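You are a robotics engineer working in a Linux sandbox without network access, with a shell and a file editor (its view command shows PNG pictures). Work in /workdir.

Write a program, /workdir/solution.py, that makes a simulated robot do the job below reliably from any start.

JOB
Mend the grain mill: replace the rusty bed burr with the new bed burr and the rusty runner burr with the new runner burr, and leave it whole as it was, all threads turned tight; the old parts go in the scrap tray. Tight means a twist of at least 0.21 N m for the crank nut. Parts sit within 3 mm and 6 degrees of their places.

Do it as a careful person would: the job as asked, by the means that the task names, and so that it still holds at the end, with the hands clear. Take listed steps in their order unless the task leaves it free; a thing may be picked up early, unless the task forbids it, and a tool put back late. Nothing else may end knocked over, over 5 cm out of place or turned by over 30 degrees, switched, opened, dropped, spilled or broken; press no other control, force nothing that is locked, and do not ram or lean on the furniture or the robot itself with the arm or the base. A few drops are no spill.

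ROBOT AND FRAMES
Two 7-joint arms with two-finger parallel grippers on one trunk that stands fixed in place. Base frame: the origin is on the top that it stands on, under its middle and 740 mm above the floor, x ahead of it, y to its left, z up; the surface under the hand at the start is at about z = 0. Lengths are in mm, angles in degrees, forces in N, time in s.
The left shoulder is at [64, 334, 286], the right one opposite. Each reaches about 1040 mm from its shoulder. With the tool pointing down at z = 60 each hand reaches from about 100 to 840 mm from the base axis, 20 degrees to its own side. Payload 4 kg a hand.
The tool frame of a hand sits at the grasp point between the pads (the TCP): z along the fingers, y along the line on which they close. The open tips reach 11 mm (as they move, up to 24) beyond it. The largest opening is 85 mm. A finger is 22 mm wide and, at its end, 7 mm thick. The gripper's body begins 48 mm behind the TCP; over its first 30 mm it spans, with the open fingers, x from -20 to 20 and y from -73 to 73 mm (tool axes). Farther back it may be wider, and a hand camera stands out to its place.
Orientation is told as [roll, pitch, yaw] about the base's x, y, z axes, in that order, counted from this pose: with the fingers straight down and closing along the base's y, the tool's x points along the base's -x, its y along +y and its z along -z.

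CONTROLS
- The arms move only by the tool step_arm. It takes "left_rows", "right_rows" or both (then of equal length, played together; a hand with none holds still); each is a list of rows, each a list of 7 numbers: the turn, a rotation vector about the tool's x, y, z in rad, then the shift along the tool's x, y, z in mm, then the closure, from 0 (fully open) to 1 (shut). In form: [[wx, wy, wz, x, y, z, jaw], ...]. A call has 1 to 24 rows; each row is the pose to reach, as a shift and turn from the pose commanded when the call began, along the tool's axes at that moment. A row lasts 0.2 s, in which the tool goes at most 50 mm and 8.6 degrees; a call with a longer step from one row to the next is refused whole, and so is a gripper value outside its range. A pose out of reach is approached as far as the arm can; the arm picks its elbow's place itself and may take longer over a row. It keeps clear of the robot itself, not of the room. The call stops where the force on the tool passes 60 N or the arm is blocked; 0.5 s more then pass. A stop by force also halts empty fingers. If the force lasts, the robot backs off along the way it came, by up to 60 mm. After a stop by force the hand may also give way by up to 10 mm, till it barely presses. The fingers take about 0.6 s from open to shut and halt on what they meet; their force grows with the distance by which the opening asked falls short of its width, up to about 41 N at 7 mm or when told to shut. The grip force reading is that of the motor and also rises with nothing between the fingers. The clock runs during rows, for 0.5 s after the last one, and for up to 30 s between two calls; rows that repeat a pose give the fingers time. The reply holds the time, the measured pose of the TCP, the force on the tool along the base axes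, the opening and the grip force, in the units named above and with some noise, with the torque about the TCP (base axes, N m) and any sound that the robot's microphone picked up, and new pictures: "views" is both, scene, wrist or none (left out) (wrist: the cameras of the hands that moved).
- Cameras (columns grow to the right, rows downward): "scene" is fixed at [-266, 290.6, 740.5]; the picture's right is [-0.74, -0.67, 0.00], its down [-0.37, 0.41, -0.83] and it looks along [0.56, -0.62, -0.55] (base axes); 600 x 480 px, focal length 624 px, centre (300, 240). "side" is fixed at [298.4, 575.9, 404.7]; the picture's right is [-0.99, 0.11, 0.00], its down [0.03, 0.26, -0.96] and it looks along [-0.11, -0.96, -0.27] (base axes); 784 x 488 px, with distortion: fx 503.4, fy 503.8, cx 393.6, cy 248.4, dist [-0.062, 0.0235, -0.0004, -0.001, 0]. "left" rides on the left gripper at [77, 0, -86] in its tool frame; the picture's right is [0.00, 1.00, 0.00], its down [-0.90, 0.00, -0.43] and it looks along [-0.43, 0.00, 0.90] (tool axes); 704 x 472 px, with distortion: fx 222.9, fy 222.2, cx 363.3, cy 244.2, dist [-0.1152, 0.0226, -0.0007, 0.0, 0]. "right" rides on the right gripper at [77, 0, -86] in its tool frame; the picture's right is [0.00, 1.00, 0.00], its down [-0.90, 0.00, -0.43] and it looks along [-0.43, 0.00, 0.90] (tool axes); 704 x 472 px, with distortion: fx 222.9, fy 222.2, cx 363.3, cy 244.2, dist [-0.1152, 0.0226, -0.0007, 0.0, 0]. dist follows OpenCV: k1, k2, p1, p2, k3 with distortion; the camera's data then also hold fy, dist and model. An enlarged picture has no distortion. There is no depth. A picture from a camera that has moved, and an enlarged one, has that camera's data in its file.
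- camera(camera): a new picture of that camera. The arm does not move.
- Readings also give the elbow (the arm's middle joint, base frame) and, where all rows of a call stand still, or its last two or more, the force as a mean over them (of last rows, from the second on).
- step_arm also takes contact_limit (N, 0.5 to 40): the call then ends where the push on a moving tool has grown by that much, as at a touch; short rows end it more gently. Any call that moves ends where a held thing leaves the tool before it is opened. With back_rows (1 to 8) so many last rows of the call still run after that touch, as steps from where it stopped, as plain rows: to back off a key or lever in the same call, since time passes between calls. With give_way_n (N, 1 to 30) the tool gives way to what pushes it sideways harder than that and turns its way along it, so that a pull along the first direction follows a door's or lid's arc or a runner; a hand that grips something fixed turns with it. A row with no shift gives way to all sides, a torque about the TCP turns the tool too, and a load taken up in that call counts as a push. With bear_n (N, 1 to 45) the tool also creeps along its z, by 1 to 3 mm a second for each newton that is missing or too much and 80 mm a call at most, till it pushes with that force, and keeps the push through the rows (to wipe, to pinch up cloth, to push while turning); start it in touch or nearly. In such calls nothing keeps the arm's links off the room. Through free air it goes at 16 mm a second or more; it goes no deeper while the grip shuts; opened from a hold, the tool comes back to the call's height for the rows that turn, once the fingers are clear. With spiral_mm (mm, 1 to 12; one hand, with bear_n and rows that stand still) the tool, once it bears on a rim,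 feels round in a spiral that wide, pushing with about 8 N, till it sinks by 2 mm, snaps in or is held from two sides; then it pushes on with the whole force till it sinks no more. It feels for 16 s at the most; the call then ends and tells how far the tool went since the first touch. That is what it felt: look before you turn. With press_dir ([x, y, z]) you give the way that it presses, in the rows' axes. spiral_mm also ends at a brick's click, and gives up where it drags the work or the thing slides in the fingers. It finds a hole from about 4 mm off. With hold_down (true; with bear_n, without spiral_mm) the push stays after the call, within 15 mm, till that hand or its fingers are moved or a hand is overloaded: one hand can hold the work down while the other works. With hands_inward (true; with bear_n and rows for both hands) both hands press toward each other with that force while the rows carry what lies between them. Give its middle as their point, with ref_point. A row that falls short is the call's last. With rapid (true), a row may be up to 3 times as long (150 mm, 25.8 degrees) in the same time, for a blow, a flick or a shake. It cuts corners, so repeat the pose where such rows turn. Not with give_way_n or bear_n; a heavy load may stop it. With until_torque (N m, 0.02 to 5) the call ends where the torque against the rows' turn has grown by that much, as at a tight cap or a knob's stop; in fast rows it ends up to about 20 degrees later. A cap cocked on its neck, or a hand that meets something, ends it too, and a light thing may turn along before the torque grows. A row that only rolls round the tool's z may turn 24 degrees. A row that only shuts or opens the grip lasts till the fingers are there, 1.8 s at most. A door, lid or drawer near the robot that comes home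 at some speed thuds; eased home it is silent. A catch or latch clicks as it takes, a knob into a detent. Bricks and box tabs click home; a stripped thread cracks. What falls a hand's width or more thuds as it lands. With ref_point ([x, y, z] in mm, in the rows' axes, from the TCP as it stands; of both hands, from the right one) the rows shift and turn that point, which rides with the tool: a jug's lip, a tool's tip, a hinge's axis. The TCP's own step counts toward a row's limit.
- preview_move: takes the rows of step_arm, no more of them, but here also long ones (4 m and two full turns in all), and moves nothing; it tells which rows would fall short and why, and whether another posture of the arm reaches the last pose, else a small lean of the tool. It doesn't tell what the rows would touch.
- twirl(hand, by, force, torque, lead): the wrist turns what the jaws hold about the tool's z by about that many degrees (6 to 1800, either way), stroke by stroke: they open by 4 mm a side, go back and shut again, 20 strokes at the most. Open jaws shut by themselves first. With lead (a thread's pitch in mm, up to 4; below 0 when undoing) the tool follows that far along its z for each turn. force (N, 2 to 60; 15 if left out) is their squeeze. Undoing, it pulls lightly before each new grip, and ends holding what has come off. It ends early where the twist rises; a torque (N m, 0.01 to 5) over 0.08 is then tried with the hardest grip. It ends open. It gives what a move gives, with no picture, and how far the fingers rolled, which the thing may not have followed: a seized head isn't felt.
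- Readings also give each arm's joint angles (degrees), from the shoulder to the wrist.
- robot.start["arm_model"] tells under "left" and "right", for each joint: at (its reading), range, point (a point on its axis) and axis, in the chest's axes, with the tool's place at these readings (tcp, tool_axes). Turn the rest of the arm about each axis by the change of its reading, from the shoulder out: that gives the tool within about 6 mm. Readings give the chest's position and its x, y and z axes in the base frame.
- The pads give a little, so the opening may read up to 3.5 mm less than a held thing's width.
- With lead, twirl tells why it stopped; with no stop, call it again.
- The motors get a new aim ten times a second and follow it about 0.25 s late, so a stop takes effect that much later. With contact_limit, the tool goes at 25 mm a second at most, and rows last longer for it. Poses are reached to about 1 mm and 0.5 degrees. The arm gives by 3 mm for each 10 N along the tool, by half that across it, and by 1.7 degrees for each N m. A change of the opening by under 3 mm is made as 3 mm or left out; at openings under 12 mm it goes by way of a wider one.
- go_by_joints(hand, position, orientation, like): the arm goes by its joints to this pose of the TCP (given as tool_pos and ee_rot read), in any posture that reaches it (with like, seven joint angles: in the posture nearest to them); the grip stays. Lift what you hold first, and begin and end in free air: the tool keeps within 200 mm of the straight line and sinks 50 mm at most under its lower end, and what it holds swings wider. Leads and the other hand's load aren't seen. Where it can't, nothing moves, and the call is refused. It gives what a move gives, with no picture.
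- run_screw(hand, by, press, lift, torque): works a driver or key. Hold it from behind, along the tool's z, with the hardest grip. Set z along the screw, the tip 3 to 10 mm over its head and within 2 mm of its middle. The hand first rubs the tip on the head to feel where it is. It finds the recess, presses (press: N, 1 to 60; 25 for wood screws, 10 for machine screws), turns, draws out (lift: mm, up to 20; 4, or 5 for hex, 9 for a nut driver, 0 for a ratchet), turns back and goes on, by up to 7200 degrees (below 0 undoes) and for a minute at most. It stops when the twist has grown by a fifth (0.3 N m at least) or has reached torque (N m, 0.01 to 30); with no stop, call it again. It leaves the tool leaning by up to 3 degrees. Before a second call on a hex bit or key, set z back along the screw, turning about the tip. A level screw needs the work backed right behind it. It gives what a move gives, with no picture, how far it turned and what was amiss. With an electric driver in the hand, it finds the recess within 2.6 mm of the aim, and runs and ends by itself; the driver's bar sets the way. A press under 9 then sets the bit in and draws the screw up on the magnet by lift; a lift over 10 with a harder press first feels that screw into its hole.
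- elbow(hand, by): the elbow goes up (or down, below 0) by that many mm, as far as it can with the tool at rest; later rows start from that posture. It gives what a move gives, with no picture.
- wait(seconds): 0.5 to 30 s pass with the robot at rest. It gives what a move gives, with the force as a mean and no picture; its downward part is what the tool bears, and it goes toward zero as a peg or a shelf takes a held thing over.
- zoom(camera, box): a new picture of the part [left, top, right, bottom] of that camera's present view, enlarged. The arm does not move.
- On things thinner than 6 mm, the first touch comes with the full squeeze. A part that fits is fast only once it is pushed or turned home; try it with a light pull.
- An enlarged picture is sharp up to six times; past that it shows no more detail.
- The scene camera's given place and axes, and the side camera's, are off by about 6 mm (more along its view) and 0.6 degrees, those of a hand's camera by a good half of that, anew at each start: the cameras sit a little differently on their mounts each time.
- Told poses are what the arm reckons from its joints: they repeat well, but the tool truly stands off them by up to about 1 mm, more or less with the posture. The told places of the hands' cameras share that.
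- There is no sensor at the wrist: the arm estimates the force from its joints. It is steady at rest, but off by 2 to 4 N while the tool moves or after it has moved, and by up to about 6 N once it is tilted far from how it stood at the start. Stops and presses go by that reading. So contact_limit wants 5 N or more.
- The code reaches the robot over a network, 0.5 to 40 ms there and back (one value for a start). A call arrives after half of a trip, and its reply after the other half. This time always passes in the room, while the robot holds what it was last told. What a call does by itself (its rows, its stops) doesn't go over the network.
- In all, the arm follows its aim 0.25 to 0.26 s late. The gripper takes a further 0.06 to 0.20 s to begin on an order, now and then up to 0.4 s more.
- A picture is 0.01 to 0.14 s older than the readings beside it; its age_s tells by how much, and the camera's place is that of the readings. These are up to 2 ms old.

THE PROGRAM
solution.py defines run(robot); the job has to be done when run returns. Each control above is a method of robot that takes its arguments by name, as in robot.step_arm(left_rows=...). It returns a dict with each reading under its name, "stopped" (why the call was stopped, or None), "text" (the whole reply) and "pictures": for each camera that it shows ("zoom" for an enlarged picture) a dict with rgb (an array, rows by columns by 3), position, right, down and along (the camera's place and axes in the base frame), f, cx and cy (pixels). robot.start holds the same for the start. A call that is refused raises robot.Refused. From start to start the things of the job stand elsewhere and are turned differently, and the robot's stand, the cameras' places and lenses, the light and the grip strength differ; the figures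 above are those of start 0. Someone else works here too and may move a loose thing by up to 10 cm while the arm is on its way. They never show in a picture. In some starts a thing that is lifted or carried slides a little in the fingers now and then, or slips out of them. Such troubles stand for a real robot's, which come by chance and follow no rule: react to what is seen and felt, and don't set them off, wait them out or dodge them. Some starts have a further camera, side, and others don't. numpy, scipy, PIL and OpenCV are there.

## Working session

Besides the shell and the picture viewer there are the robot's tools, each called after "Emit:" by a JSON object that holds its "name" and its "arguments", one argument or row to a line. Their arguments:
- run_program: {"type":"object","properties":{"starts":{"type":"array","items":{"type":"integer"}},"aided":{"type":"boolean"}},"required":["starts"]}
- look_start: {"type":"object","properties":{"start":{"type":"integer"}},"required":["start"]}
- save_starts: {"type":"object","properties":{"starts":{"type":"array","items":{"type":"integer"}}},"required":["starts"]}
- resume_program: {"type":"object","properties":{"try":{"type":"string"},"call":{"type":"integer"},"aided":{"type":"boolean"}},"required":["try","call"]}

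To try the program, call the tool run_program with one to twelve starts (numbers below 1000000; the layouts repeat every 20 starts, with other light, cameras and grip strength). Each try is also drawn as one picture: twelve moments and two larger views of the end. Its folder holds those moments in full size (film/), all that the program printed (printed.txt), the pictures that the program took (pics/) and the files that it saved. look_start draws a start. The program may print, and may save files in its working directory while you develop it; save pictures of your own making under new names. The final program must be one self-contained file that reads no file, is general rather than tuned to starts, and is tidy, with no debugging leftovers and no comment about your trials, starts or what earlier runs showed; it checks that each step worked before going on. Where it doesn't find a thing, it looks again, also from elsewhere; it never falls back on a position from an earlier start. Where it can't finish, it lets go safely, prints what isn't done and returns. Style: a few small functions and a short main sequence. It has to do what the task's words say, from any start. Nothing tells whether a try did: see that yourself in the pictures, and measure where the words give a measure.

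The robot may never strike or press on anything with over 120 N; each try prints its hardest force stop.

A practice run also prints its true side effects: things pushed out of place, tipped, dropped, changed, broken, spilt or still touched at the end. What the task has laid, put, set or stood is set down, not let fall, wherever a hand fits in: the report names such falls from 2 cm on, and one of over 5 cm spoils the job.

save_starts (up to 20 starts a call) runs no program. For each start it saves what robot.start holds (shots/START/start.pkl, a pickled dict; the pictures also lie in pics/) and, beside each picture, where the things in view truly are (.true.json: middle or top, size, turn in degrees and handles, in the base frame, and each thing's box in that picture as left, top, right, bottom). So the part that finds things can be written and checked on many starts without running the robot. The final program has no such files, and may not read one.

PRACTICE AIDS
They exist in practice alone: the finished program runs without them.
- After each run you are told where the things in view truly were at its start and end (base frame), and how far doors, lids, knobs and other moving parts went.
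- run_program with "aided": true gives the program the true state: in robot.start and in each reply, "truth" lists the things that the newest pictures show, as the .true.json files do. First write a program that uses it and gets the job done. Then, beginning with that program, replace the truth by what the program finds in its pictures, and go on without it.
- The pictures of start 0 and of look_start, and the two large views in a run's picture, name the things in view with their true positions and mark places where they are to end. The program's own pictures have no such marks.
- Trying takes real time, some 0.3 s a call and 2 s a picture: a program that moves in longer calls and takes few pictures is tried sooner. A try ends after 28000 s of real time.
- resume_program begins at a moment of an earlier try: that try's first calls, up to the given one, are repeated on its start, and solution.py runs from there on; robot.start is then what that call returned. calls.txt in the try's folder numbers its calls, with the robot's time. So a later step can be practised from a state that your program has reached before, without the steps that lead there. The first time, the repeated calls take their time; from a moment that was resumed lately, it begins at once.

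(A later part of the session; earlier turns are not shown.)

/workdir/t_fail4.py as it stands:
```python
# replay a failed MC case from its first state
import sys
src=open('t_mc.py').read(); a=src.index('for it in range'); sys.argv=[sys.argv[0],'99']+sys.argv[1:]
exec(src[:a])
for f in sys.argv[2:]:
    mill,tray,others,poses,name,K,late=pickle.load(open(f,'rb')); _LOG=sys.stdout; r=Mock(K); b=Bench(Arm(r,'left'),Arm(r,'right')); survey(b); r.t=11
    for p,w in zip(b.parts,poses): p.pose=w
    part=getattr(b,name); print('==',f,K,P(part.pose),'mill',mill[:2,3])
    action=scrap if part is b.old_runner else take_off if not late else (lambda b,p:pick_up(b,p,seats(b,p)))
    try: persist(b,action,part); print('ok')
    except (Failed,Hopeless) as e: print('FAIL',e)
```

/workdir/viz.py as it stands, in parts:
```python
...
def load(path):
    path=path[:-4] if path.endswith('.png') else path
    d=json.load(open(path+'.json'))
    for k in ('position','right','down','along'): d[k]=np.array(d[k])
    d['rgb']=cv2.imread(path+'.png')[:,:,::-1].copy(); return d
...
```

```bash
cd /workdir && cat lgs.sh; for s in 120 121 122 127; do echo "######## $s"; grep -h "=====\|MISHAP\|FOUND\|WRONG\|nudged\|DROP\|FAILED\|SEARCH" runs/016_start$s/log.txt | cut -c1-260 | sed "s/'name': '[a-z ]*', //; s/'size.*'yaw'/yaw/; s/, 'box.*//" | uniq -c | head -50; done
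```

```text
# lgs.sh RUN_START 'from pattern' N : compact log excerpt
grep -A$3 -m1 -- "$2" runs/$1/log.txt | grep -v "pic #" | sed "s/ Tz [^ ]*//; s/ \[[0-9]*\] t/ t/; s/step_ //; s/{'name.*//; s/every row is in reach/ok/" | cut -c1-${4:-230}
######## 120
      1 ===== take_off crank nut after call 23 t 52.7
      1 DROP crank nut row 2
      1 MISHAP the crank nut slipped in the fingers
      1 FOUND crank nut err 2.3 lean err 0.0 (188.3 -180.7 180.0 y80.4 l0.0) {'centre': [190.0, -180.0, 189.0], yaw: -31.0, 'tilt': 0, 'foot_top_z': [181.0, 196.0]}
      1 ===== take_off crank after call 124 t 249.0
      1 DROP crank row 7
      1 MISHAP the crank slipped in the fingers
      1 FOUND crank err 1.9 lean err 0.0 (330.1 36.3 0.0 y120.0 l0.0) {'centre': [309.0, 70.0, 20.0], yaw: 119.0, 'tilt': 0, 'foot_top_z': [0.0, 40.0]}
      1 ===== take_off hopper after call 154 t 284.6
      1 DROP hopper row 7
      1 MISHAP the hopper slipped in the fingers
      1 FOUND hopper err 2.4 lean err 1.1 (148.5 103.9 38.8 y-47.9 l94.1) {'centre': [178.0, 131.0, 37.0], yaw: 175.0, 'tilt': 93, 'foot_top_z': [-5.0, 80.0]}
      1 ===== scrap rusty runner burr after call 211 t 390.0
      1 DROP rusty runner burr row 2
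      1 MISHAP the rusty runner burr slipped in the fingers
      1 FOUND rusty runner burr err 1.8 lean err 0.0 (34.8 -77.4 0.0 y-77.4 l0.0) {'centre': [34.0, -79.0, 34.0], yaw: -166.0, 'tilt': 0, 'foot_top_z': [0.0, 68.0]}
      3 MISHAP the rusty runner burr cannot be taken as it must
      1 MISHAP the rusty runner burr slipped in the fingers
      1 SEARCH the time is up
      1 NOTFOUND rusty runner burr (257.0 27.9 120.8 y-60.3 l0.1) {'centre': [256.0, 5.0, 34.0], yaw: -146.0, 'tilt': 0, 'foot_top_z': [0.0, 68.0]}
      1 FAILED scrap rusty runner burr the time is up
######## 121
      1 ===== take_off crank nut after call 23 t 51.5
      1 ===== take_off crank after call 90 t 189.8
      1 DROP crank row 3
      1 MISHAP the crank slipped in the fingers
      1 FOUND crank err 1.7 lean err 0.5 (32.5 59.4 14.8 y-26.4 l81.5) {'centre': [60.0, 25.0, 15.0], yaw: -26.0, 'tilt': 82, 'foot_top_z': [-7.0, 37.0]}
      8 MISHAP the crank is out of reach
      1 FAILED take_off crank it keeps going wrong
      1 ===== take_off hopper after call 179 t 400.1
      1 ===== scrap rusty runner burr after call 197 t 457.6
      1 DROP rusty runner burr row 5
      1 MISHAP the rusty runner burr slipped in the fingers
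      1 FOUND rusty runner burr err 1.3 lean err 0.0 (429.2 -253.0 0.0 y142.3 l0.0) {'centre': [430.0, -252.0, 34.0], yaw: -128.0, 'tilt': 0, 'foot_top_z': [0.0, 68.0]}
      1 ===== scrap rusty bed burr after call 246 t 537.1
      1 DROP rusty bed burr row 6
      1 MISHAP the rusty bed burr slipped in the fingers
      1 FOUND rusty bed burr err 1.5 lean err 1.1 (296.7 -311.1 15.0 y19.1 l31.1) {'centre': [298.0, -307.0, 20.0], yaw: -65.0, 'tilt': 30, 'foot_top_z': [-4.0, 44.0]}
      1 ===== mount new bed burr after call 314 t 648.7
      1 ===== mount new runner burr after call 349 t 709.8
      1 DROP new runner burr row 5
      1 MISHAP the new runner burr slipped in the fingers
      1 SEARCH the time is up
      1 NOTFOUND new runner burr (313.9 -24.4 162.6 y-15.6 l0.0) {'centre': [449.0, -34.0, 19.0], yaw: -22.0, 'tilt': 112, 'foot_top_z': [-21.0, 59.0]}
      1 FAILED mount new runner burr the time is up
######## 122
      1 ===== take_off crank nut after call 23 t 48.6
      1 DROP crank nut row 2
      1 MISHAP the crank nut slipped in the fingers
      1 FOUND crank nut err 1.1 lean err 0.0 (239.2 -180.5 181.0 y75.0 l0.0) {'centre': [240.0, -180.0, 189.0], yaw: -45.0, 'tilt': 0, 'foot_top_z': [181.0, 196.0]}
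      1 ===== take_off crank after call 115 t 235.2
      1 DROP crank row 5
      1 MISHAP the crank slipped in the fingers
      1 FOUND crank err 1.3 lean err 0.0 (329.3 -143.0 0.0 y-16.1 l0.0) {'centre': [370.0, -154.0, 20.0], yaw: -16.0, 'tilt': 0, 'foot_top_z': [0.0, 40.0]}
      1 ===== take_off hopper after call 192 t 398.4
      1 DROP hopper row 2
      1 MISHAP the hopper slipped in the fingers
      1 FOUND hopper err 1.1 lean err 0.0 (239.2 -180.5 81.0 y-99.6 l0.0) {'centre': [240.0, -180.0, 120.0], yaw: -87.0, 'tilt': 0, 'foot_top_z': [81.0, 158.0]}
      1 ===== scrap rusty runner burr after call 263 t 542.7
      1 DROP rusty runner burr row 2
      1 MISHAP the rusty runner burr slipped in the fingers
      1 FOUND rusty runner burr err 1.5 lean err 0.6 (422.7 -63.3 31.4 y118.7 l111.4) {'centre': [439.0, -90.0, 19.0], yaw: -151.0, 'tilt': 112, 'foot_top_z': [-21.0, 58.0]}
      8 MISHAP the rusty runner burr is out of reach
      1 FAILED scrap rusty runner burr it keeps going wrong
      1 ===== scrap rusty bed burr after call 295 t 606.4
      1 DROP rusty bed burr row 5
      1 MISHAP the rusty bed burr slipped in the fingers
      1 FOUND rusty bed burr err 1.7 lean err 2.2 (247.5 -232.5 81.7 y168.3 l11.2) {'centre': [248.0, -233.0, 89.0], yaw: -102.0, 'tilt': 9, 'foot_top_z': [78.0, 100.0]}
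      1 ===== mount new bed burr after call 364 t 749.5
      1 ===== mount new runner burr after call 403 t 816.3
      1 ===== mount hopper after call 424 t 849.1
      1 ===== mount crank after call 442 t 876.8
      1 MISHAP the crank slipped in the fingers
      1 FOUND crank err 1.4 lean err 3.8 (194.8 86.3 14.7 y4.2 l78.2) {'centre': [238.0, 71.0, 15.0], yaw: 5.0, 'tilt': 82, 'foot_top_z': [-7.0, 37.0]}
      1 FAILED mount crank the time is up
######## 127
      1 ===== take_off crank nut after call 23 t 50.4
      1 ===== take_off crank after call 91 t 185.2
      1 DROP crank row 3
      1 MISHAP the crank slipped in the fingers
      1 FOUND crank err 2.2 lean err 1.4 (164.4 -345.5 19.2 y-30.1 l126.6) {'centre': [211.0, -353.0, 15.0], yaw: -29.0, 'tilt': 128, 'foot_top_z': [-20.0, 50.0]}
      1 ===== take_off hopper after call 199 t 402.5
      1 ===== scrap rusty runner burr after call 216 t 445.2
      1 DROP rusty runner burr row 6
      1 MISHAP the rusty runner burr slipped in the fingers
      1 FOUND rusty runner burr err 5.6 lean err 0.6 (307.3 -472.1 31.4 y174.1 l111.4) {'centre': [307.0, -501.0, 23.0], yaw: 77.0, 'tilt': 112, 'foot_top_z': [-18.0, 64.0]}
      1 MISHAP the rusty runner burr cannot be brought to its place
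      2 MISHAP something lies where the rusty runner burr was to go
      1 ===== scrap rusty bed burr after call 407 t 858.8
      1 DROP rusty bed burr row 6
      1 MISHAP the rusty bed burr slipped in the fingers
      1 FOUND rusty bed burr err 1.8 lean err 1.3 (232.6 -226.8 8.1 y131.2 l16.3) {'centre': [234.0, -229.0, 13.0], yaw: 40.0, 'tilt': 165, 'foot_top_z': [-3.0, 30.0]}
      1 ===== mount new bed burr after call 473 t 959.3
      1 DROP new bed burr row 13
      1 MISHAP the new bed burr slipped in the fingers
      1 FOUND new bed burr err 2.8 lean err 2.2 (311.1 -36.6 22.1 y-23.9 l157.8) {'centre': [313.0, -38.0, 16.0], yaw: -23.0, 'tilt': 160, 'foot_top_z': [0.0, 31.0]}
      1 FAILED mount new bed burr the time is up
```

```bash
cd /workdir && for s in 128 130 131 134 136 138; do echo "######## $s"; grep -h "=====\|MISHAP\|FOUND\|WRONG\|nudged\|DROP\|FAILED\|SEARCH" runs/016_start$s/log.txt | cut -c1-260 | sed "s/'name': '[a-z ]*', //; s/'size.*'yaw'/yaw/; s/, 'box.*//; s/, 'foot.*//" | uniq -c | head -50; done; cat t_mc.py
```

```text
######## 128
      1 ===== take_off crank nut after call 24 t 53.0
      1 DROP crank nut row 2
      1 MISHAP the crank nut slipped in the fingers
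      1 FOUND crank nut err 1.2 lean err 0.0 (17.1 -66.7 14.6 y74.7 l90.0) {'centre': [11.0, -65.0, 15.0], yaw: 78.0, 'tilt': 90
      8 MISHAP the crank nut is out of reach
      1 FAILED take_off crank nut it keeps going wrong
      1 ===== take_off crank after call 103 t 219.9
      1 DROP crank row 1
      1 MISHAP the crank slipped in the fingers
      1 WRONG crank err 363.5 lean err 93.0 (218.7 -418.9 18.3 y178.9 l111.0) {'centre': [140.0, -74.0, 176.0], yaw: -89.0, 'tilt': 18
      8 MISHAP the crank is out of reach
      1 FAILED take_off crank it keeps going wrong
######## 130
      1 ===== take_off crank nut after call 23 t 51.8
      1 ===== take_off crank after call 88 t 183.4
      1 ===== take_off hopper after call 105 t 208.0
      1 MISHAP the hopper slipped in the fingers
      1 FOUND hopper err 1.5 lean err 0.0 (241.2 -179.2 81.0 y-89.0 l0.0) {'centre': [240.0, -180.0, 120.0], yaw: -86.0, 'tilt': 0
      1 ===== scrap rusty runner burr after call 144 t 272.8
      1 ===== scrap rusty bed burr after call 162 t 301.4
      1 ===== mount new bed burr after call 181 t 331.0
      1 DROP new bed burr row 16
      1 MISHAP the new bed burr slipped in the fingers
      1 FOUND new bed burr err 1.0 lean err 0.0 (187.0 1.9 12.0 y-171.9 l180.0) {'centre': [186.0, 2.0, 6.0], yaw: -172.0, 'tilt': 180
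      1 MISHAP the new bed burr is not where it was put
      1 WRONG new bed burr err 497.3 lean err 8.2 (345.7 -469.9 28.6 y109.1 l81.8) {'centre': [274.0, 23.0, 29.0], yaw: 100.0, 'tilt': 90
      4 MISHAP the new bed burr is out of reach
      1 FAILED mount new bed burr the time is up
######## 131
      1 ===== take_off crank nut after call 23 t 48.5
      1 ===== take_off crank after call 87 t 181.6
      1 ===== take_off hopper after call 104 t 205.3
      1 ===== scrap rusty runner burr after call 121 t 229.3
      1 DROP rusty runner burr row 3
      1 MISHAP the rusty runner burr slipped in the fingers
      1 FOUND rusty runner burr err 4.6 lean err 0.7 (376.4 -295.4 31.1 y76.5 l109.7) {'centre': [404.0, -281.0, 24.0], yaw: 131.0, 'tilt': 109
      1 ===== scrap rusty bed burr after call 229 t 444.1
      1 DROP rusty bed burr row 4
      1 MISHAP the rusty bed burr slipped in the fingers
      1 FOUND rusty bed burr err 4.1 lean err 0.0 (396.3 -189.4 0.0 y22.1 l0.0) {'centre': [397.0, -189.0, 10.0], yaw: -156.0, 'tilt': 180
      1 ===== mount new bed burr after call 259 t 480.4
      1 DROP new bed burr row 19
      1 MISHAP the new bed burr slipped in the fingers
      1 FOUND new bed burr err 2.2 lean err 0.0 (581.9 260.1 0.0 y-102.4 l0.0) {'centre': [583.0, 262.0, 6.0], yaw: -12.0, 'tilt': 0
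      1 ===== mount new runner burr after call 310 t 582.9
      1 DROP new runner burr row 10
      1 MISHAP the new runner burr slipped in the fingers
      1 FOUND new runner burr err 2.1 lean err 0.0 (297.0 216.2 0.0 y52.8 l0.0) {'centre': [298.0, 218.0, 34.0], yaw: 50.0, 'tilt': 0
      1 ===== mount hopper after call 362 t 660.5
      1 ===== mount crank after call 380 t 687.1
      1 ===== fasten crank nut after call 399 t 713.8
######## 134
      1 ===== take_off crank nut after call 23 t 50.5
      1 ===== take_off crank after call 88 t 180.5
      1 ===== take_off hopper after call 108 t 209.6
      1 ===== scrap rusty runner burr after call 125 t 234.3
      1 ===== scrap rusty bed burr after call 143 t 260.2
      1 ===== mount new bed burr after call 162 t 289.9
      1 DROP new bed burr row 11
      1 MISHAP the new bed burr slipped in the fingers
      1 WRONG new bed burr err 113.7 lean err 180.0 (186.5 103.0 12.0 y141.9 l180.0) {'centre': [249.0, 198.0, 6.0], yaw: -146.0, 'tilt': 0
      3 MISHAP something lies where the new bed burr was to go
      1 ===== mount new runner burr after call 279 t 558.9
      1 DROP new runner burr row 0
      1 MISHAP the new runner burr slipped in the fingers
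      1 FOUND new runner burr err 1.5 lean err 0.0 (240.4 -28.5 104.0 y-90.3 l0.0) {'centre': [240.0, -30.0, 138.0], yaw: 90.0, 'tilt': 0
      1 ===== mount hopper after call 327 t 632.6
      1 DROP hopper row 7
      1 MISHAP the hopper slipped in the fingers
      1 FOUND hopper err 2.7 lean err 1.3 (491.5 104.4 38.8 y-30.9 l94.3) {'centre': [468.0, 71.0, 37.0], yaw: -30.0, 'tilt': 93
      8 MISHAP the hopper is out of reach
      1 FAILED mount hopper it keeps going wrong
######## 136
      1 ===== take_off crank nut after call 23 t 48.9
      1 DROP crank nut row 4
      1 MISHAP the crank nut slipped in the fingers
      1 SEARCH the crank nut was not found
      1 NOTFOUND crank nut (289.0 65.5 214.5 y50.2 l0.4) {'centre': [44.0, 42.0, 8.0], yaw: -49.0, 'tilt': 180
      1 FAILED take_off crank nut lost crank nut
      1 ===== take_off crank after call 209 t 481.1
      1 DROP crank row 7
      1 MISHAP the crank slipped in the fingers
      1 FOUND crank err 2.4 lean err 0.1 (149.6 40.9 14.8 y-126.8 l82.1) {'centre': [143.0, -3.0, 15.0], yaw: -124.0, 'tilt': 82
      1 ===== take_off hopper after call 267 t 597.1
      1 ===== scrap rusty runner burr after call 284 t 635.6
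      1 DROP rusty runner burr row 7
      1 MISHAP the rusty runner burr slipped in the fingers
      1 SEARCH the rusty runner burr was not found
      1 NOTFOUND rusty runner burr (319.7 -126.1 182.0 y-71.2 l0.4) {'centre': [218.0, 118.0, 19.0], yaw: -177.0, 'tilt': 112
      1 FAILED scrap rusty runner burr the time is up
######## 138
      1 ===== take_off crank nut after call 23 t 49.3
      1 ===== take_off crank after call 91 t 183.6
      1 ===== take_off hopper after call 108 t 208.3
      1 DROP hopper row 2
      1 MISHAP the hopper slipped in the fingers
      1 FOUND hopper err 0.9 lean err 0.0 (290.2 -129.2 81.0 y-76.7 l0.0) {'centre': [290.0, -130.0, 120.0], yaw: -88.0, 'tilt': 0
      1 ===== scrap rusty runner burr after call 164 t 301.9
      1 ===== scrap rusty bed burr after call 183 t 330.9
      1 ===== mount new bed burr after call 203 t 362.9
      1 DROP new bed burr row 13
      1 MISHAP the new bed burr slipped in the fingers
      1 FOUND new bed burr err 1.4 lean err 0.6 (250.7 45.6 15.6 y-124.1 l172.6) {'centre': [251.0, 44.0, 10.0], yaw: 145.0, 'tilt': 172
      1 ===== mount new runner burr after call 310 t 577.9
      1 ===== mount hopper after call 331 t 608.3
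      1 DROP hopper row 7
      1 MISHAP the hopper slipped in the fingers
      1 FOUND hopper err 2.1 lean err 1.6 (68.8 -243.8 43.2 y109.8 l101.4) {'centre': [32.0, -232.0, 37.0], yaw: -60.0, 'tilt': 103
      1 ===== mount crank after call 442 t 830.5
      1 DROP crank row 15
      1 MISHAP the crank slipped in the fingers
      1 FOUND crank err 4.1 lean err 0.0 (236.9 -256.8 15.0 y144.2 l90.0) {'centre': [191.0, -253.0, 13.0], yaw: 146.0, 'tilt': 90
      8 MISHAP the crank cannot be brought to its place
      1 FAILED mount crank it keeps going wrong
# Monte Carlo of planning after a drop: python3 t_mc.py seed count [kinds]
import sys,copy,random
src=open('t_mock.py').read(); src=src[:src.index('for K in [int')]
src=src.replace("if W[2,3]<floor: s.state[x]=shifted(T,(floor-W[2,3])*UP)","if arm.part.underside(W)<floor: s.state[x]=shifted(T,(floor-arm.part.underside(W))*UP)")
exec(src)
def examine(bench,part,point,floor):
    park(bench,bench.right); R=shifted(part.pose,-part.pose[:3,3]); R=rest(part,R); part.pose=shifted(R,part.pose[:3,3]*[1,1,0]-part.underside(R)*UP); part.missing=False; return True
search=lambda b,p:examine(b,p,None,0)
rng=random.Random(int(sys.argv[1]))
KINDS={'runner112':('new_runner',dict(pitch=111)),'oldrunner':('old_runner',dict(pitch=111)),'hopper93':('hopper',dict(pitch=93)),'hopper103':('hopper',dict(pitch=103)),'crank82':('crank',None),'crank163':('crank',dict(pitch=-17,roll=180)),'nut90':('nut',dict(pitch=90)),'nut180':('nut',dict(pitch=180)),'bed180':('new_bed',dict(pitch=180)),
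 'bed0':('new_bed',{}),'nut0':('nut',{}),'crank0':('crank',{}),'hopper0':('hopper',{}),'runner0':('new_runner',{})}
def rest(part,R):
    h=ConvexHull(part.shell); n=h.equations[:,:3]; c=h.points[h.simplices]; n=n[np.linalg.norm(np.cross(c[:,1]-c[:,0],c[:,2]-c[:,0]),axis=1)>(700 if part.name=='crank' else 0)]; k=(R[:3,:3]@n.T)[2].argmin(); a=R[:3,:3]@n[k]; ax=np.cross(a,-UP); M=np.eye(4)
    if np.linalg.norm(ax)>1e-6: M[:3,:3]=Rotation.from_rotvec(ax/np.linalg.norm(ax)*np.arccos(-a[2])).as_matrix()
    return M@R
for it in range(int(sys.argv[2])):
  for kind in sys.argv[3:] or KINDS:
    K=rng.randrange(20); _LOG=open('mc%s.txt'%sys.argv[1],'w'); r=Mock(K); b=Bench(Arm(r,'left'),Arm(r,'right')); survey(b); name,ang=KINDS[kind]; part=getattr(b,name)
    order=[b.nut,b.crank,b.hopper]; late=part in (b.new_bed,b.new_runner,b.old_runner) or rng.random()<.5 or ang=={}
    for p in order:
        if p is part and not late: break
        p.pose=pose([0,0,0]); p.missing=True; p.pose=rng.choice(free_places(b,b.left,p)); p.missing=False
    if late:
        b.old_runner.pose=b.tray@pose([-40,0,2]); b.old_bed.pose=b.tray@pose([40,0,2]) if part is not b.old_runner else b.old_bed.pose
        for p in [b.new_bed,b.new_runner,b.hopper,b.crank,b.nut]:
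            if p is part or part is b.old_runner: break
            p.pose=b.seat(p)
    a=part.pose[:3,3]*[1,1,0]; m=b.mill[:3,3]; part.missing=True
    while True:
        R=pose([0,0,0],rng.uniform(0,360))@rest(part,pose([0,0,0],**(ang if ang is not None else dict(roll=rng.choice([-82,82])))))@pose([0,0,0],rng.uniform(0,360)*(part is not b.crank))
        q=a+(m-a)*rng.random()+np.array([rng.gauss(0,70),rng.gauss(0,70),0]); W=shifted(R,q-part.underside(R)*UP)
        if beside(np.vstack([part.hull(W),apply(W,part.core)]),b.obstacles(part)).min()>1 and q[0]>-40: break
    part.pose,part.missing=W,False; near=beside(part.hull(W),b.obstacles(part)).min(); t=time.time(); r.t=11; first=[p.pose.copy() for p in b.parts]
    action=scrap if part is b.old_runner else take_off if not late else (lambda b,p:pick_up(b,p,seats(b,p)))
    try: persist(b,action,part); res='ok'
    except (Failed,Hopeless) as e: res='FAIL '+str(e)
    _LOG.close(); L=open('mc%s.txt'%sys.argv[1]).read().split('\n'); pl=[(l.split(),n.split()) for l,n in zip(L,L[1:]) if l.startswith('plan')]
    print(kind,'K',K,P(W),'mill',np.round(m[:2]),'near %.0f'%near,res,'|',' '.join('%s%s'%('R' if 'right' in w else '',n[1][:2] if n and n[0]=='try' else '-') for w,n in pl),'| far %.0f'%max([np.hypot(float(l.split()[3][1:])-m[0],float(l.split()[4])-m[1]) for l in L if l.startswith('set down')],default=0),'| room',min([float(l.split()[2]) for l in L if l.startswith('travel')],default=99),'reach',round(r.minroom),'%.0fs'%(time.time()-t),flush=True)
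    if res!='ok': pickle.dump((b.mill,b.tray,b.others,first,name,K,late),open('fail_%s_%s_%d.pkl'%(kind,sys.argv[1],it),'wb'))
```

```bash
cd /workdir && cat t_fail3.py f4.sh mcsum.sh; cat tl.py | head -40; ls runs/016_start121 | sed 's/[0-9]\+/N/' | sort | uniq -c
```

```text
import sys
src=open('t_mock.py').read(); src=src[:src.index('for K in [int')]
exec(src)
for f in sys.argv[1:]:
    mill,tray,others,poses,name,K,late=pickle.load(open(f,'rb')); r=Mock(K); b=Bench(Arm(r,'left'),Arm(r,'right')); survey(b)
    for p,w in zip(b.parts,poses): p.pose=w
    part=getattr(b,name); print('==',f,K,P(part.pose),'mill',mill[:2,3])
    for arm in (b.left,b.right):
      for h in part.handles:
        T=part.pose@h.grips(); balls=hand_balls(h.width+16); floor=part.underside(part.pose)
        low=(T[:,2,:3]@balls[:,:3].T+T[:,2,3:]-balls[:,3]).min(1)-floor; ok=(low>.3)&(abs(T[:,2,1])<.42); T=T[ok]
        if not len(T): print('  ',arm.side,h.width,'none above floor'); continue
        reach=np.minimum(arm.reach(T),arm.reach(pose(110*UP)@T)); O=b.obstacles(part); room=clearance(T,balls,O); k=np.minimum(reach,room).argmax()
        pts=apply(T[k],balls[:,:3]); d=np.maximum(beside(pts,O)-balls[:,3:4],pts[:,2:]-balls[:,4:]-np.array(O)[:,5]); i,j=np.unravel_index(d.argmin(),d.shape)
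        print('  ',arm.side,h.width,'n',len(T),'fine',((reach>3)&(room>3)).sum(),'best reach %.0f room %.1f'%(reach[k],room[k]),np.round(arm.polar(T[k])[3:]),'ball',balls[i,:4],'obst',np.round(O[j]),'max room %.0f'%room.max())
# replay failed MC cases compactly
n=0; A=""; B=""; for f in "$@"; do n=$((n+1)); if [ $((n%2)) = 1 ]; then A="$A $f"; else B="$B $f"; fi; done
(timeout 560 python3 t_fail4.py $A > tmp/mc1.txt 2>&1 & timeout 560 python3 t_fail4.py $B > tmp/mc2.txt 2>&1; wait)
cat tmp/mc1.txt tmp/mc2.txt | grep "^==\|nudged\|set down\|^ok\|FAIL\|MISHAP\|Error\|line" | sed 's/ short.*//' | cut -c1-150 | awk '!($0 in seen) || /^ok|FAIL/ {print} {seen[$0]=1} /^==/ {delete seen}'
cat tmp/mc1.txt tmp/mc2.txt | sort -s -k1,1 | sed 's/mill \[[^]]*\]//; s/the [a-z ]* \(is out\|cannot\|does not\)/\1/' | cut -c1-150 | grep -v "ok | [0-9R .-]* | room \(20.0\|1[0-9].0\|99\) reach 99"; cat tmp/mc1.txt tmp/mc2.txt | awk '{n[$1]++; ok[$1]+=/ ok \|/; t[$1]+=$NF} END {for (k in n) printf "%s %d/%d %.0fs; ", k, ok[k], n[k], t[k]/n[k]; print ""}'
# helpers for offline tests: load the sources without running anything
import sys,os,glob,re,pickle,time
sys.path.insert(0,'/workdir')
from viz import load
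from stats import truth
os.makedirs('/workdir/tmp/off',exist_ok=True)
_src=''.join(open(f).read()+'\n\n' for f in sorted(glob.glob('/workdir/src/[a-y]_*.py')))
os.chdir('/workdir/tmp/off'); exec(_src); os.chdir('/workdir')
np.set_printoptions(suppress=True,precision=2,linewidth=200)
def mount_of(d):
    return pickle.load(open(sorted(glob.glob(d+'/state_*.pkl'))[0],'rb'))['mount']
def over(view,outline,where,col=(255,255,0),im=None):
    im=view.rgb[:,:,::-1].copy() if im is None else im
    for u in view.project(apply(where,outline[:,:3])): cv2.circle(im,tuple(int(x) for x in np.round(np.clip(u,-99,9999)*16)),20,col,-1,cv2.LINE_AA,4)
    return im
      1 bare.png
      1 calls.txt
     18 eN.jpg
     18 eN.pkl
      1 film
      1 film.png
      1 log.txt
     27 oN.jpg
      1 pics
      1 printed.txt
     27 sN.pkl
      1 solution.py
      1 state_mount_new_bed_burr.pkl
      1 state_mount_new_runner_burr.pkl
      1 state_scrap_rusty_bed_burr.pkl
      1 state_scrap_rusty_runner_burr.pkl
      1 state_take_off_crank.pkl
      1 state_take_off_crank_nut.pkl
      1 state_take_off_hopper.pkl
     21 wN.pkl
```

```bash
cd /workdir && sh lgs.sh 016_start120 "FOUND rusty runner" 75 200 | grep -v "^  #"
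```

```text
FOUND rusty runner burr err 1.8 lean err 0.0 (34.8 -77.4 0.0 y-77.4 l0.0) 
plan rusty runner burr left grips 18 pairs 215
try 44.5 [-93. 414.  58.  16. -18.   0.] [-57. 404.  58.  -3. -18.   0.]
preview 5 ok
preview 3 ok
travel room 20 reach 3 via [188]
sight rusty runner burr 0.46 (32.7 -79.9 0.0 y-77.0 l0.0) TRUE (34.0 -79.0 0.0 y-166 l0)
try 36.0 [-57. 403.  58.  -3. -18.   0.]
preview 6 ok
travel room 20 reach 3 via [228]
spot wood 1.00 black 0.00
travel room 20 reach 3 via [187, 118]
hold rusty runner burr 0.37 [-1.7 -0.3 -1.5] [ 0.2   0.3   0.14  0.02 -0.06 -0.04 -0.05] TRUE (275.0 -4.0 40.0 y-149 l0)
set down at (274.0 -4.8 -1.6 y-59.6 l0.1) short -1.6
sight rusty runner burr 0.41 (275.0 -5.1 0.0 y-59.7 l0.0) TRUE (276.0 -4.0 0.0 y-149 l0)
plan rusty runner burr left grips 155 pairs 1561
try 50.8 [-57. 401.  57.  -2.  -9.   0.] [-57. 401.  57.  -3.  -9.  -0.]
preview 2 ok
preview 2 ok
travel room 20 reach 3 via []
sight rusty runner burr 0.42 (274.7 -4.8 0.0 y-59.9 l0.0) TRUE (276.0 -4.0 0.0 y-149 l0)
try 36.3 [-57. 401.  56.  -3.  -9.   0.]
preview 2 ok
travel room 20 reach 3 via [106, 186]
spot wood 1.00 black 0.00
travel room 20 reach 3 via [186, 116]
hold rusty runner burr 0.38 [-1.1 -1.3 -1.5] [ 0.2   0.31  0.28  0.07 -0.01 -0.04 -0.06] TRUE (275.0 -4.0 41.0 y-149 l0)
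set down at (275.2 -6.5 -1.6 y-59.8 l0.4) short -1.6
sight rusty runner burr 0.40 (276.2 -6.1 0.0 y-61.5 l0.0) TRUE (277.0 -4.0 0.0 y-151 l0)
plan rusty runner burr left grips 157 pairs 1571
try 50.8 [-57. 402.  57.   6.  -9.   0.] [-57. 401.  57.   7.  -9.   0.]
preview 2 ok
preview 2 ok
travel room 20 reach 3 via []
sight rusty runner burr 0.41 (276.1 -5.6 0.0 y-59.1 l0.0) TRUE (277.0 -4.0 0.0 y-151 l0)
try 36.3 [-57. 400.  57.   7.  -9.   0.]
preview 2 ok
travel room 20 reach 3 via [108, 187]
spot wood 1.00 black 0.00
travel room 20 reach 3 via [186, 117]
hold rusty runner burr 0.34 [-1.1 -1.  -1.5] [ 0.21  0.28  0.22  0.05 -0.01 -0.1  -0.11] TRUE (276.0 -4.0 40.0 y-152 l0)
```

View /workdir/runs/016_start121/film.png

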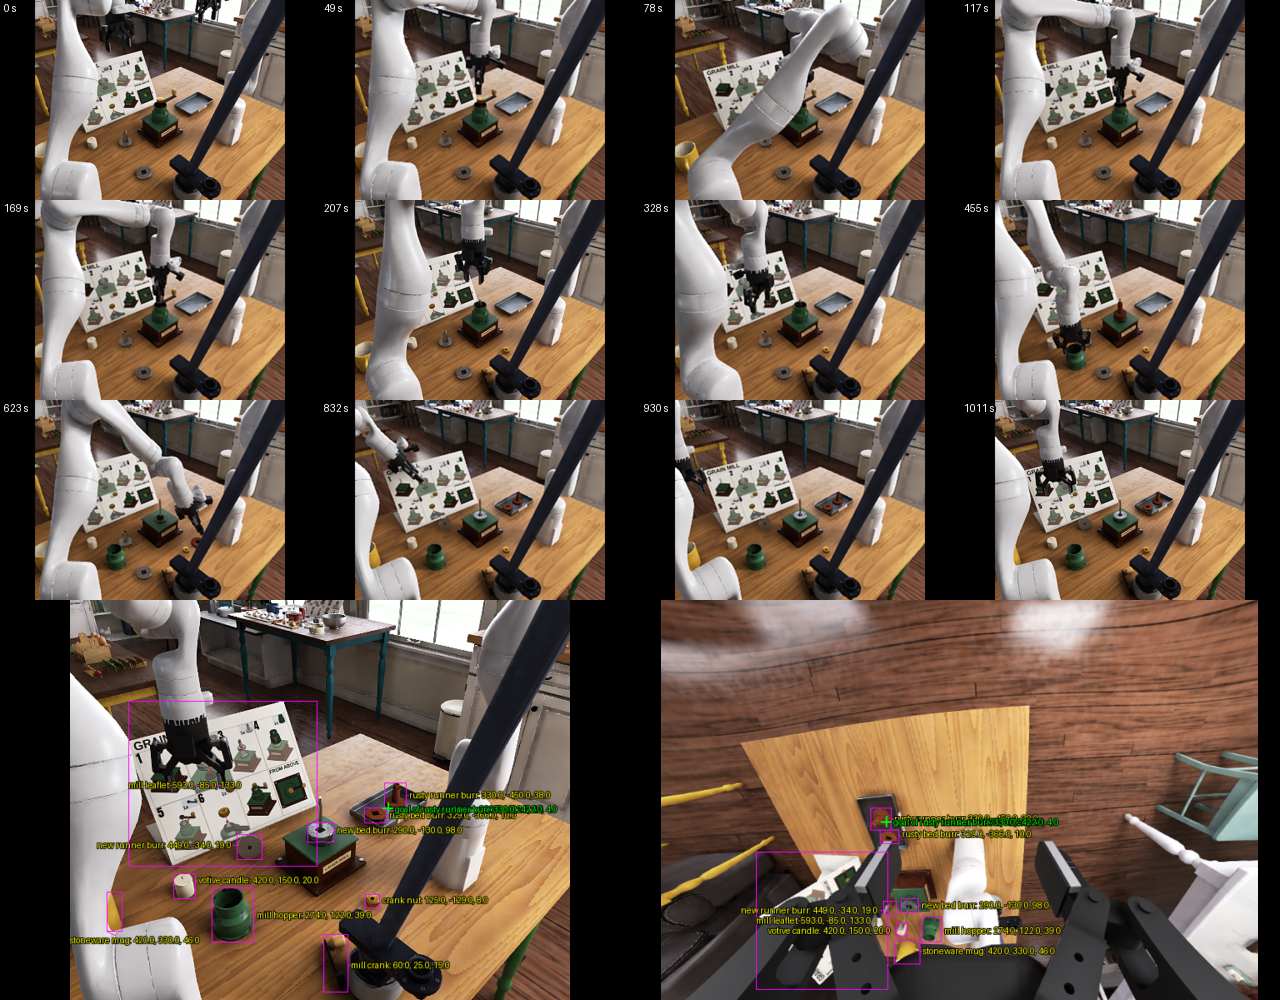

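```bash
cd /workdir && sh lgs.sh 016_start120 "===== scrap rusty runner" 70 220 | grep -v "^preview\|^travel\|^try\|^free" | head -60
```

```text
===== scrap rusty runner burr after call 211 t 390.0
plan rusty runner burr left grips 212 pairs 1615
  #214 t408.8 l 13  p [186.2, -176.9, 236.4] r [0.0, 8.9, 110.4] F [-0.5, 1.4, 0.2] w 36.0 gf 0.0 q [57, 29, -30, 85, 19, 60, -22]  
sight rusty runner burr 0.38 (188.7 -179.9 104.0 y-91.9 l0.0) TRUE (190.0 -179.0 104.0 y-89 l0)
  #216 t410.8 l 1  p [186.7, -178.6, 235.2] r [0.2, 9.1, 108.1] F [1.1, 1.3, 0.2] w 36.0 gf 0.1 q [56, 29, -31, 85, 19, 60, -19]  
  #217 t414.3 l 15 contact_limit=8 p [188.1, -178.1, 160.0] r [0.2, 9.1, 108.1] F [0.5, 0.6, 1.4] w 35.5 gf 0.1 q [57, 34, -28, 93, 22, 48, -22]  
  #218 t416.1 l 2  p [188.4, -178.3, 160.7] r [0.2, 9.0, 108.2] F [2.7, 3.4, -0.2] w 20.4 gf 35.4 q [57, 34, -28, 92, 22, 48, -22]  
  #219 t418.4 l 5  p [186.9, -178.5, 254.9] r [0.0, 9.0, 108.1] F [-1.1, 0.2, -4.2] w 20.4 gf 35.8 q [56, 28, -31, 83, 18, 63, -18]  
DROP rusty runner burr row 2
  #221 t421.2 l 5  p [204.1, -137.2, 274.2] r [-0.1, 9.2, 119.3] F [0.6, 0.8, 1.0] w 34.0 gf 0.0 q [54, 22, -28, 88, 15, 63, -25]  heard: thud
MISHAP the rusty runner burr slipped in the fingers
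  #222 t422.3 l 2  p [204.1, -137.2, 274.2] r [-0.1, 9.2, 119.8] F [0.2, 2.3, 0.7] w 10.0 gf 0.1 q [54, 22, -28, 88, 15, 63, -26]  
  #223 t423.4 l 2  p [204.1, -137.2, 274.2] r [-0.1, 9.2, 119.8] F [0.2, 2.4, 0.7] w 36.0 gf 0.1 q [54, 22, -28, 88, 15, 63, -26]  
  #224 t425.7 l 5  p [205.0, -136.0, 354.2] r [-0.1, 9.2, 119.8] F [0.5, 0.1, -0.5] w 36.0 gf 0.1 q [54, 20, -29, 76, 13, 77, -23]  
  #227 t426.9 l 3  p [193.3, -101.7, 249.9] r [0.2, 0.2, 106.8] F [2.2, -0.2, 0.0] w 85.2 gf 0.0 q [51, 25, -31, 88, 13, 69, -11]  
  #230 t429.8 l 12  p [96.6, -32.9, 250.5] r [0.1, 0.0, 22.2] F [1.7, 1.6, 0.3] w 85.2 gf 0.0 q [39, 20, -58, 103, 18, 66, 53]  
likely rusty runner burr 0.73 [ 35. -80.  11.] TRUE (34.0 -79.0 0.0 y-166 l0)
  #233 t433.3 l 9  p [178.0, -47.9, 250.3] r [-0.1, -0.3, 86.8] F [1.0, 0.3, -2.1] w 85.2 gf 0.1 q [43, 19, -39, 98, 13, 66, 6]  
  #236 t436.2 l 11  p [42.6, 50.1, 250.0] r [0.0, 20.1, 86.7] F [-0.4, 0.2, -0.1] w 85.2 gf 0.0 q [36, -19, -39, 132, -25, 45, 32]  
  #239 t440.6 l 17  p [114.5, 49.0, 249.3] r [0.0, -0.1, 171.3] F [-0.3, 2.0, 0.2] w 85.2 gf 0.1 q [-29, -24, -81, 115, -26, 70, -32]  
  #240 t442.2 l elbow 0  p [114.7, 49.0, 249.4] r [0.1, -0.1, 171.3] F [0.4, 1.8, -1.0] w 85.2 gf 0.0 q [-33, -8, -101, 115, -9, 63, -55]  left hand out of reach, approached as far as the arm can: row 1
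examined rusty runner burr 0.46 [ 35. -80.  11.] (34.8 -77.4 0.0 y-77.4 l0.0) middle [ 35. -77.  34.] 
FOUND rusty runner burr err 1.8 lean err 0.0 (34.8 -77.4 0.0 y-77.4 l0.0) 
plan rusty runner burr left grips 18 pairs 215
  #244 t460.6 l 13  p [36.2, -82.9, 137.7] r [-0.2, -18.4, 102.7] F [-0.3, -0.5, -0.7] w 36.4 gf 0.0 q [-72, -41, -146, 88, -21, 76, 8]  
sight rusty runner burr 0.46 (32.7 -79.9 0.0 y-77.0 l0.0) TRUE (34.0 -79.0 0.0 y-166 l0)
  #246 t462.5 l 1  p [34.0, -85.6, 138.0] r [0.1, -17.6, 103.1] F [1.3, -0.1, -1.8] w 36.4 gf 0.1 q [-72, -40, -146, 88, -22, 75, 8]  
  #247 t466.4 l 17 contact_limit=8 p [33.7, -84.6, 57.4] r [0.0, -17.8, 102.7] F [0.4, 0.3, -0.8] w 36.4 gf 0.0 q [-77, -46, -156, 92, -20, 63, 7]  
  #248 t467.8 l 2  p [33.6, -84.7, 57.6] r [0.0, -17.7, 102.7] F [1.1, 0.5, -0.9] w 20.8 gf 36.0 q [-77, -46, -156, 92, -20, 63, 7]  
  #249 t468.7 l 2  p [34.2, -84.8, 87.7] r [0.0, -18.0, 102.8] F [1.1, -0.3, -5.3] w 20.8 gf 35.4 q [-76, -44, -153, 91, -20, 68, 7]  
  #251 t473.0 l 16  p [255.7, 28.3, 167.1] r [0.0, -17.9, 119.7] F [0.2, 1.3, -3.9] w 20.8 gf 35.6 q [-98, -34, -138, 97, -17, 74, 25]  
spot wood 1.00 black 0.00
  #253 t475.1 l 7  p [277.5, -9.7, 97.2] r [0.0, -17.6, 119.7] F [3.5, -0.1, -4.3] w 20.8 gf 36.3 q [-102, -44, -142, 93, -22, 68, 26]  
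  #254 t476.9 l elbow 0  p [277.6, -9.7, 97.6] r [0.0, -17.6, 119.7] F [-0.2, -0.8, -3.6] w 20.8 gf 35.3 q [-120, -39, -173, 93, -2, 64, 8]  left hand out of reach, approached as far as the arm can: row 1
hold rusty runner burr 0.37 [-1.7 -0.3 -1.5] [ 0.2   0.3   0.14  0.02 -0.06 -0.04 -0.05] TRUE (275.0 -4.0 40.0 y-149 l0)
  #256 t481.9 l 10 contact_limit=6 p [278.1, -8.8, 57.5] r [0.1, -17.7, 118.8] F [1.7, 1.6, -2.4] w 20.8 gf 35.5 q [-111, -45, -158, 94, -13, 60, 19] stopped in row 10 (left hand): the force on the tool changed by as muc
set down at (274.0 -4.8 -1.6 y-59.6 l0.1) short -1.6
```

```bash
cd /workdir && grep -h "^tray\|^other\|^leaflet\|^discs\|^mill" runs/016_start120/log.txt | head; python3 - <<'EOF'
import pickle,numpy as np
np.set_printoptions(suppress=True,precision=1,linewidth=200)
s=pickle.load(open('runs/016_start120/state_scrap_rusty_runner_burr.pkl','rb'))
print(s['tray'][:3,3]); print(np.array(s['others'])); print([p[0][:3,3] for p in s['parts']])
EOF
grep -h "^tray [0-9]\|^other" runs/01[456]_start*/log.txt | cut -c1-60 | awk '{printf "%s; ", $0} END {print ""}'
```

```text
mill 0.67 (190.0 -185.0 0.0 y0.0 l0.0)
tray 0.99 (230.0 -465.0 0.0 y90.0 l0.0)
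leaflet 0.85 (380.0 -95.0 0.0 y6.0 l0.0)
discs 0.98 0.92 (302.5 -180.0 0.0 y0.0 l0.0) (310.0 -82.5 0.0 y0.0 l0.0)
other [ 229. -472.    0.    0.   89.  110.    0.]
other [319. 104.   0.   0.  12.  85.   0.]
other [339. 304.   0.   0.  55. 110.   0.]
[ 230. -465.    0.]
[[ 479.5  -84.5  100.   212.     0.    18.     6. ]
 [ 488.4  -83.6   91.   212.     0.    43.     6. ]
 [ 497.4  -82.7   82.   212.     0.    68.     6. ]
 [ 506.3  -81.7   73.   212.     0.    93.     6. ]
 [ 515.3  -80.8   64.   212.     0.   118.     6. ]
 [ 524.2  -79.8   55.   212.     0.   143.     6. ]
 [ 533.2  -78.9   46.   212.     0.   168.     6. ]
 [ 542.1  -78.    37.   212.     0.   193.     6. ]
 [ 551.1  -77.    28.   212.     0.   218.     6. ]
 [ 560.   -76.1   19.   212.     0.   243.     6. ]
 [ 569.   -75.1   10.   212.     0.   268.     6. ]
 [ 229.1 -471.8    0.     0.    88.5  110.     0. ]
 [ 318.8  103.8    0.     0.    12.4   85.     0. ]
 [ 338.8  303.8    0.     0.    55.5  110.     0. ]]
[array([200.6,  -3.9,   0. ]), array([330.1,  36.3,   0. ]), array([200.8,  70.5,   0. ]), array([ 188.3, -180.7,  104. ]), array([ 188.3, -180.7,   92. ]), array([310. , -82.5,   0. ]), array([ 303.7, -177.3,    0. ])]
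tray 0.99 (280.0 -475.0 0.0 y90.0 l0.0); other [ 634. -675.    0.    0.   22.  110.    0.]; other [370. 104.   0.   0.  17.  85.   0.]; other [399. 299.   0.   0.  55. 110.   0.]; tray 0.99 (385.0 -220.0 0.0 y90.0 l0.0); other [ 714. -441.    0.    0.   75.  110.    0.]; other [476. 355.   0.   0.  19.  85.   0.]; other [-96. 362.   0.   0.   8. 110.   0.]; other [-94. 480.   0.   0.  16. 110.   0.]; other [514. 559.   0.   0.  68. 110.   0.]; other [-94. 555.   0.   0.  23. 110.   0.]; other [-94. 625.   0.   0.  40. 110.   0.]; tray 1.00 (230.0 -415.0 0.0 y90.0 l0.0); other [322. 151.   0.   0.  20.  85.   0.]; other [342. 351.   0.   0.  61. 110.   0.]; tray 0.99 (230.0 -470.0 0.0 y90.0 l0.0); other [319. 107.   0.   0.  17.  85.   0.]; other [343. 303.   0.   0.  53. 110.   0.]; tray 0.91 (180.0 -365.0 0.0 y90.0 l0.0); other [271. 204.   0.   0.  21.  85.   0.]; other [286. 407.   0.   0.  66. 110.   0.]; other [ 21. 430.   0.   0.  56. 110.   0.]; tray 0.94 (185.0 -315.0 0.0 y90.0 l0.0); other [272. 258.   0.   0.  14.  85.   0.]; other [ 22. 427.   0.   0.  53. 110.   0.]; other [295. 458.   0.   0.  51. 110.   0.]; tray 0.92 (280.0 -370.0 0.0 y90.0 l0.0); other [ 711. -608.    0.    0.   86.  110.    0.]; other [372. 205.   0.   0.  20.  60.   0.]; other [404. 408.   0.   0.  68. 110.   0.]; tray 1.00 (330.0 -420.0 0.0 y90.0 l0.0); other [ 744. -614.    0.    0.   68.  110.    0.]; other [ 748. -513.    0.    0.   20.  110.    0.]; other [422. 151.   0.   0.  19.  60.   0.]; other [748. 260.   0.   0.  61. 110.   0.]; other [450. 351.   0.   0.  62. 110.   0.]; other [748. 370.   0.   0.  46. 110.   0.]; tray 1.00 (280.0 -320.0 0.0 y90.0 l0.0); other [ 312. -668.    0.    0.   86.  110.    0.]; other [ 502. -655.    0.    0.   89.  110.    0.]; other [370. 254.   0.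   0.  19.  85.   0.]; other [-29. 430.   0.   0.  83. 110.   0.]; other [392. 459.   0.   0.  69. 110.   0.]; tray 1.00 (285.0 -420.0 0.0 y90.0 l0.0); other [372. 152.   0.   0.  19.  60.   0.]; other [388. 343.   0.   0.  50. 110.   0.]; tray 1.00 (335.0 -420.0 0.0 y90.0 l0.0); other [ 109. -505.    0.    0.   54.  110.    0.]; other [ 748. -296.    0.    0.   40.  110.    0.]; other [424. 152.   0.   0.  21.  85.   0.]; other [452. 351.   0.   0.  62. 110.   0.]; other [751. 344.   0.   0.  17. 110.   0.]; tray 1.00 (235.0 -470.0 0.0 y90.0 l0.0); other [318.  99.   0.   0.  14.  60.   0.]; other [351. 261.   0.   0.  14. 110.   0.]; other [364. 328.   0.   0.  22.  85.   0.]; tray 1.00 (335.0 -420.0 0.0 y90.0 l0.0); other [424. 154.   0.   0.  20.  85.   0.]; other [746. 219.   0.   0.  52. 110.   0.]; other [452. 351.   0.   0.  61. 110.   0.]; other [749. 331.   0.   0.  32. 110.   0.]; tray 1.00 (230.0 -420.0 0.0 y90.0 l0.0); other [ -94. -256.    0.    0.   47.  110.    0.]; other [319. 153.   0.   0.  18.  60.   0.]; other [349. 348.   0.   0.  59. 110.   0.]; tray 1.00 (230.0 -470.0 0.0 y90.0 l0.0); tray 0.94 (180.0 -370.0 0.0 y90.0 l0.0); other [270. 204.   0.   0.  19.  85.   0.]; other [290. 408.   0.   0.  64. 110.   0.]; other [ 20. 426.   0.   0.  53. 110.   0.]; tray 1.00 (280.0 -420.0 0.0 y90.0 l0.0); other [372. 150.   0.   0.  20.  85.   0.]; other [400. 349.   0.   0.  61. 110.   0.]; tray 0.96 (185.0 -315.0 0.0 y90.0 l0.0); other [274. 252.   0.   0.  17.  85.   0.]; other [ 15. 424.   0.   0.  51. 110.   0.]; other [301. 450.   0.   0.  58. 110.   0.]; tray 0.99 (275.0 -470.0 0.0 y90.0 l0.0); other [ 722. -628.    0.    0.   62.  110.    0.]; other [370. 104.   0.   0.  17.  85.   0.]; other [378. 265.   0.   0.  29. 110.   0.]; tray 0.98 (385.0 -215.0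 0.0 y90.0 l0.0); other [ -96. -206.    0.    0.   10.  110.    0.]; other [-92. 138.   0.   0.  51. 110.   0.]; other [-96. 310.   0.   0.  23. 110.   0.]; other [474. 354.   0.   0.  20.  85.   0.]; other [504. 552.   0.   0.  65. 110.   0.]; other [-94. 548.   0.   0.  33. 110.   0.]; other [-94. 632.   0.   0.  45. 110.   0.]; tray 0.99 (235.0 -365.0 0.0 y90.0 l0.0); other [321. 205.   0.   0.  17.  85.   0.]; other [345. 408.   0.   0.  63. 110.   0.]; other [  3. 443.   0.   0.  76. 110.   0.]; tray 1.00 (280.0 -420.0 0.0 y90.0 l0.0); other [ 719. -614.    0.    0.   76.  110.    0.]; other [371. 154.   0.   0.  18.  60.   0.]; other [398. 340.   0.   0.  48. 110.   0.]; tray 1.00 (380.0 -220.0 0.0 y90.0 l0.0); other [-92. 125.   0.   0.  78. 110.   0.]; other [-94. 242.   0.   0.  36. 110.   0.]; other [-92. 304.   0.   0.  23. 110.   0.]; other [471. 352.   0.   0.  19.  60.   0.]; other [507. 559.   0.   0.  72. 110.   0.]; other [-91. 599.   0.   0.  79. 110.   0.]; tray 0.99 (380.0 -320.0 0.0 y90.0 l0.0); other [ -95. -191.    0.    0.   32.  110.    0.]; other [ -95. -100.    0.    0.   28.  110.    0.]; other [-94. 120.   0.   0.  73. 110.   0.]; other [466. 249.   0.   0.  12.  85.   0.]; other [-96. 276.   0.   0.  10. 110.   0.]; other [-32. 387.   0.   0.  55. 110.   0.]; other [-94. 366.   0.   0.  15. 110.   0.]; other [501. 456.   0.   0.  68. 110.   0.]; tray 0.99 (230.0 -465.0 0.0 y90.0 l0.0); other [ 229. -472.    0.    0.   89.  110.    0.]; other [319. 104.   0.   0.  12.  85.   0.]; other [339. 304.   0.   0.  55. 110.   0.]; tray 1.00 (335.0 -420.0 0.0 y90.0 l0.0); other [422. 152.   0.   0.  18.  85.   0.]; other [745. 230.   0.   0.  47. 110.   0.]; other [450. 354.   0.   0.  59. 110.   0.]; tray 1.00 (280.0 -470.0 0.0 y90.0 l0.0); other [372.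 100.   0.   0.  18.  60.   0.]; other [385. 272.   0.   0.  36. 110.   0.]; tray 0.96 (185.0 -370.0 0.0 y90.0 l0.0); other [ -91. -409.    0.    0.   28.  110.    0.]; other [312. 398.   0.   0.  45. 110.   0.]; other [ 18. 421.   0.   0.  46. 110.   0.]; other [-96. 628.   0.   0.  50. 110.   0.]; other [338. 659.   0.   0.  65. 110.   0.]; tray 1.00 (280.0 -420.0 0.0 y90.0 l0.0); other [370. 152.   0.   0.  20.  85.   0.]; other [392. 351.   0.   0.  62. 110.   0.]; tray 0.96 (180.0 -320.0 0.0 y90.0 l0.0); other [ 278. -660.    0.    0.   68.  110.    0.]; other [270. 254.   0.   0.  19.  85.   0.]; other [ 16. 425.   0.   0.  53. 110.   0.]; other [299. 443.   0.   0.  54. 110.   0.]; tray 1.00 (280.0 -470.0 0.0 y90.0 l0.0); other [ 754. -328.    0.    0.   11.  110.    0.]; other [ 754. -135.    0.    0.   28.  110.    0.]; other [369. 104.   0.   0.  14.  85.   0.]; other [369. 269.   0.   0.  18.  85.   0.]; tray 1.00 (380.0 -220.0 0.0 y90.0 l0.0); other [475. 352.   0.   0.  21.  85.   0.]; other [489. 518.   0.   0.  29. 110.   0.]; other [-95. 554.   0.   0.  22. 110.   0.]; other [510. 574.   0.   0.  53. 110.   0.]; other [-96. 618.   0.   0.  30. 110.   0.]; other [-95. 670.   0.   0.   9. 110.   0.]; tray 1.00 (235.0 -365.0 0.0 y90.0 l0.0); other [320. 204.   0.   0.  19.  85.   0.]; other [345. 408.   0.   0.  65. 110.   0.]; tray 0.99 (280.0 -315.0 0.0 y90.0 l0.0); other [371. 256.   0.   0.  21.  85.   0.]; other [-16. 426.   0.   0.  69. 110.   0.]; other [399. 458.   0.   0.  67. 110.   0.]; other [188. 674.   0.   0.   8. 110.   0.]; tray 0.99 (385.0 -220.0 0.0 y90.0 l0.0); other [ 726. -374.    0.    0.   62.  110.    0.]; other [472. 354.   0.   0.  15.  60.   0.]; other [502. 554.   0.   0.  58. 110.   0.]; other [-91. 579.   0.   0.  47. 110.   0.];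 other [-91. 666.   0.   0.  14. 110.   0.]; tray 1.00 (335.0 -420.0 0.0 y90.0 l0.0); other [ 749. -592.    0.    0.   88.  110.    0.]; other [ 751. -480.    0.    0.   12.  110.    0.]; other [ 750. -411.    0.    0.   49.  110.    0.]; other [422. 154.   0.   0.  21.  60.   0.]; other [449. 345.   0.   0.  55. 110.   0.]; other [751. 338.   0.   0.  10. 110.   0.]; 
```

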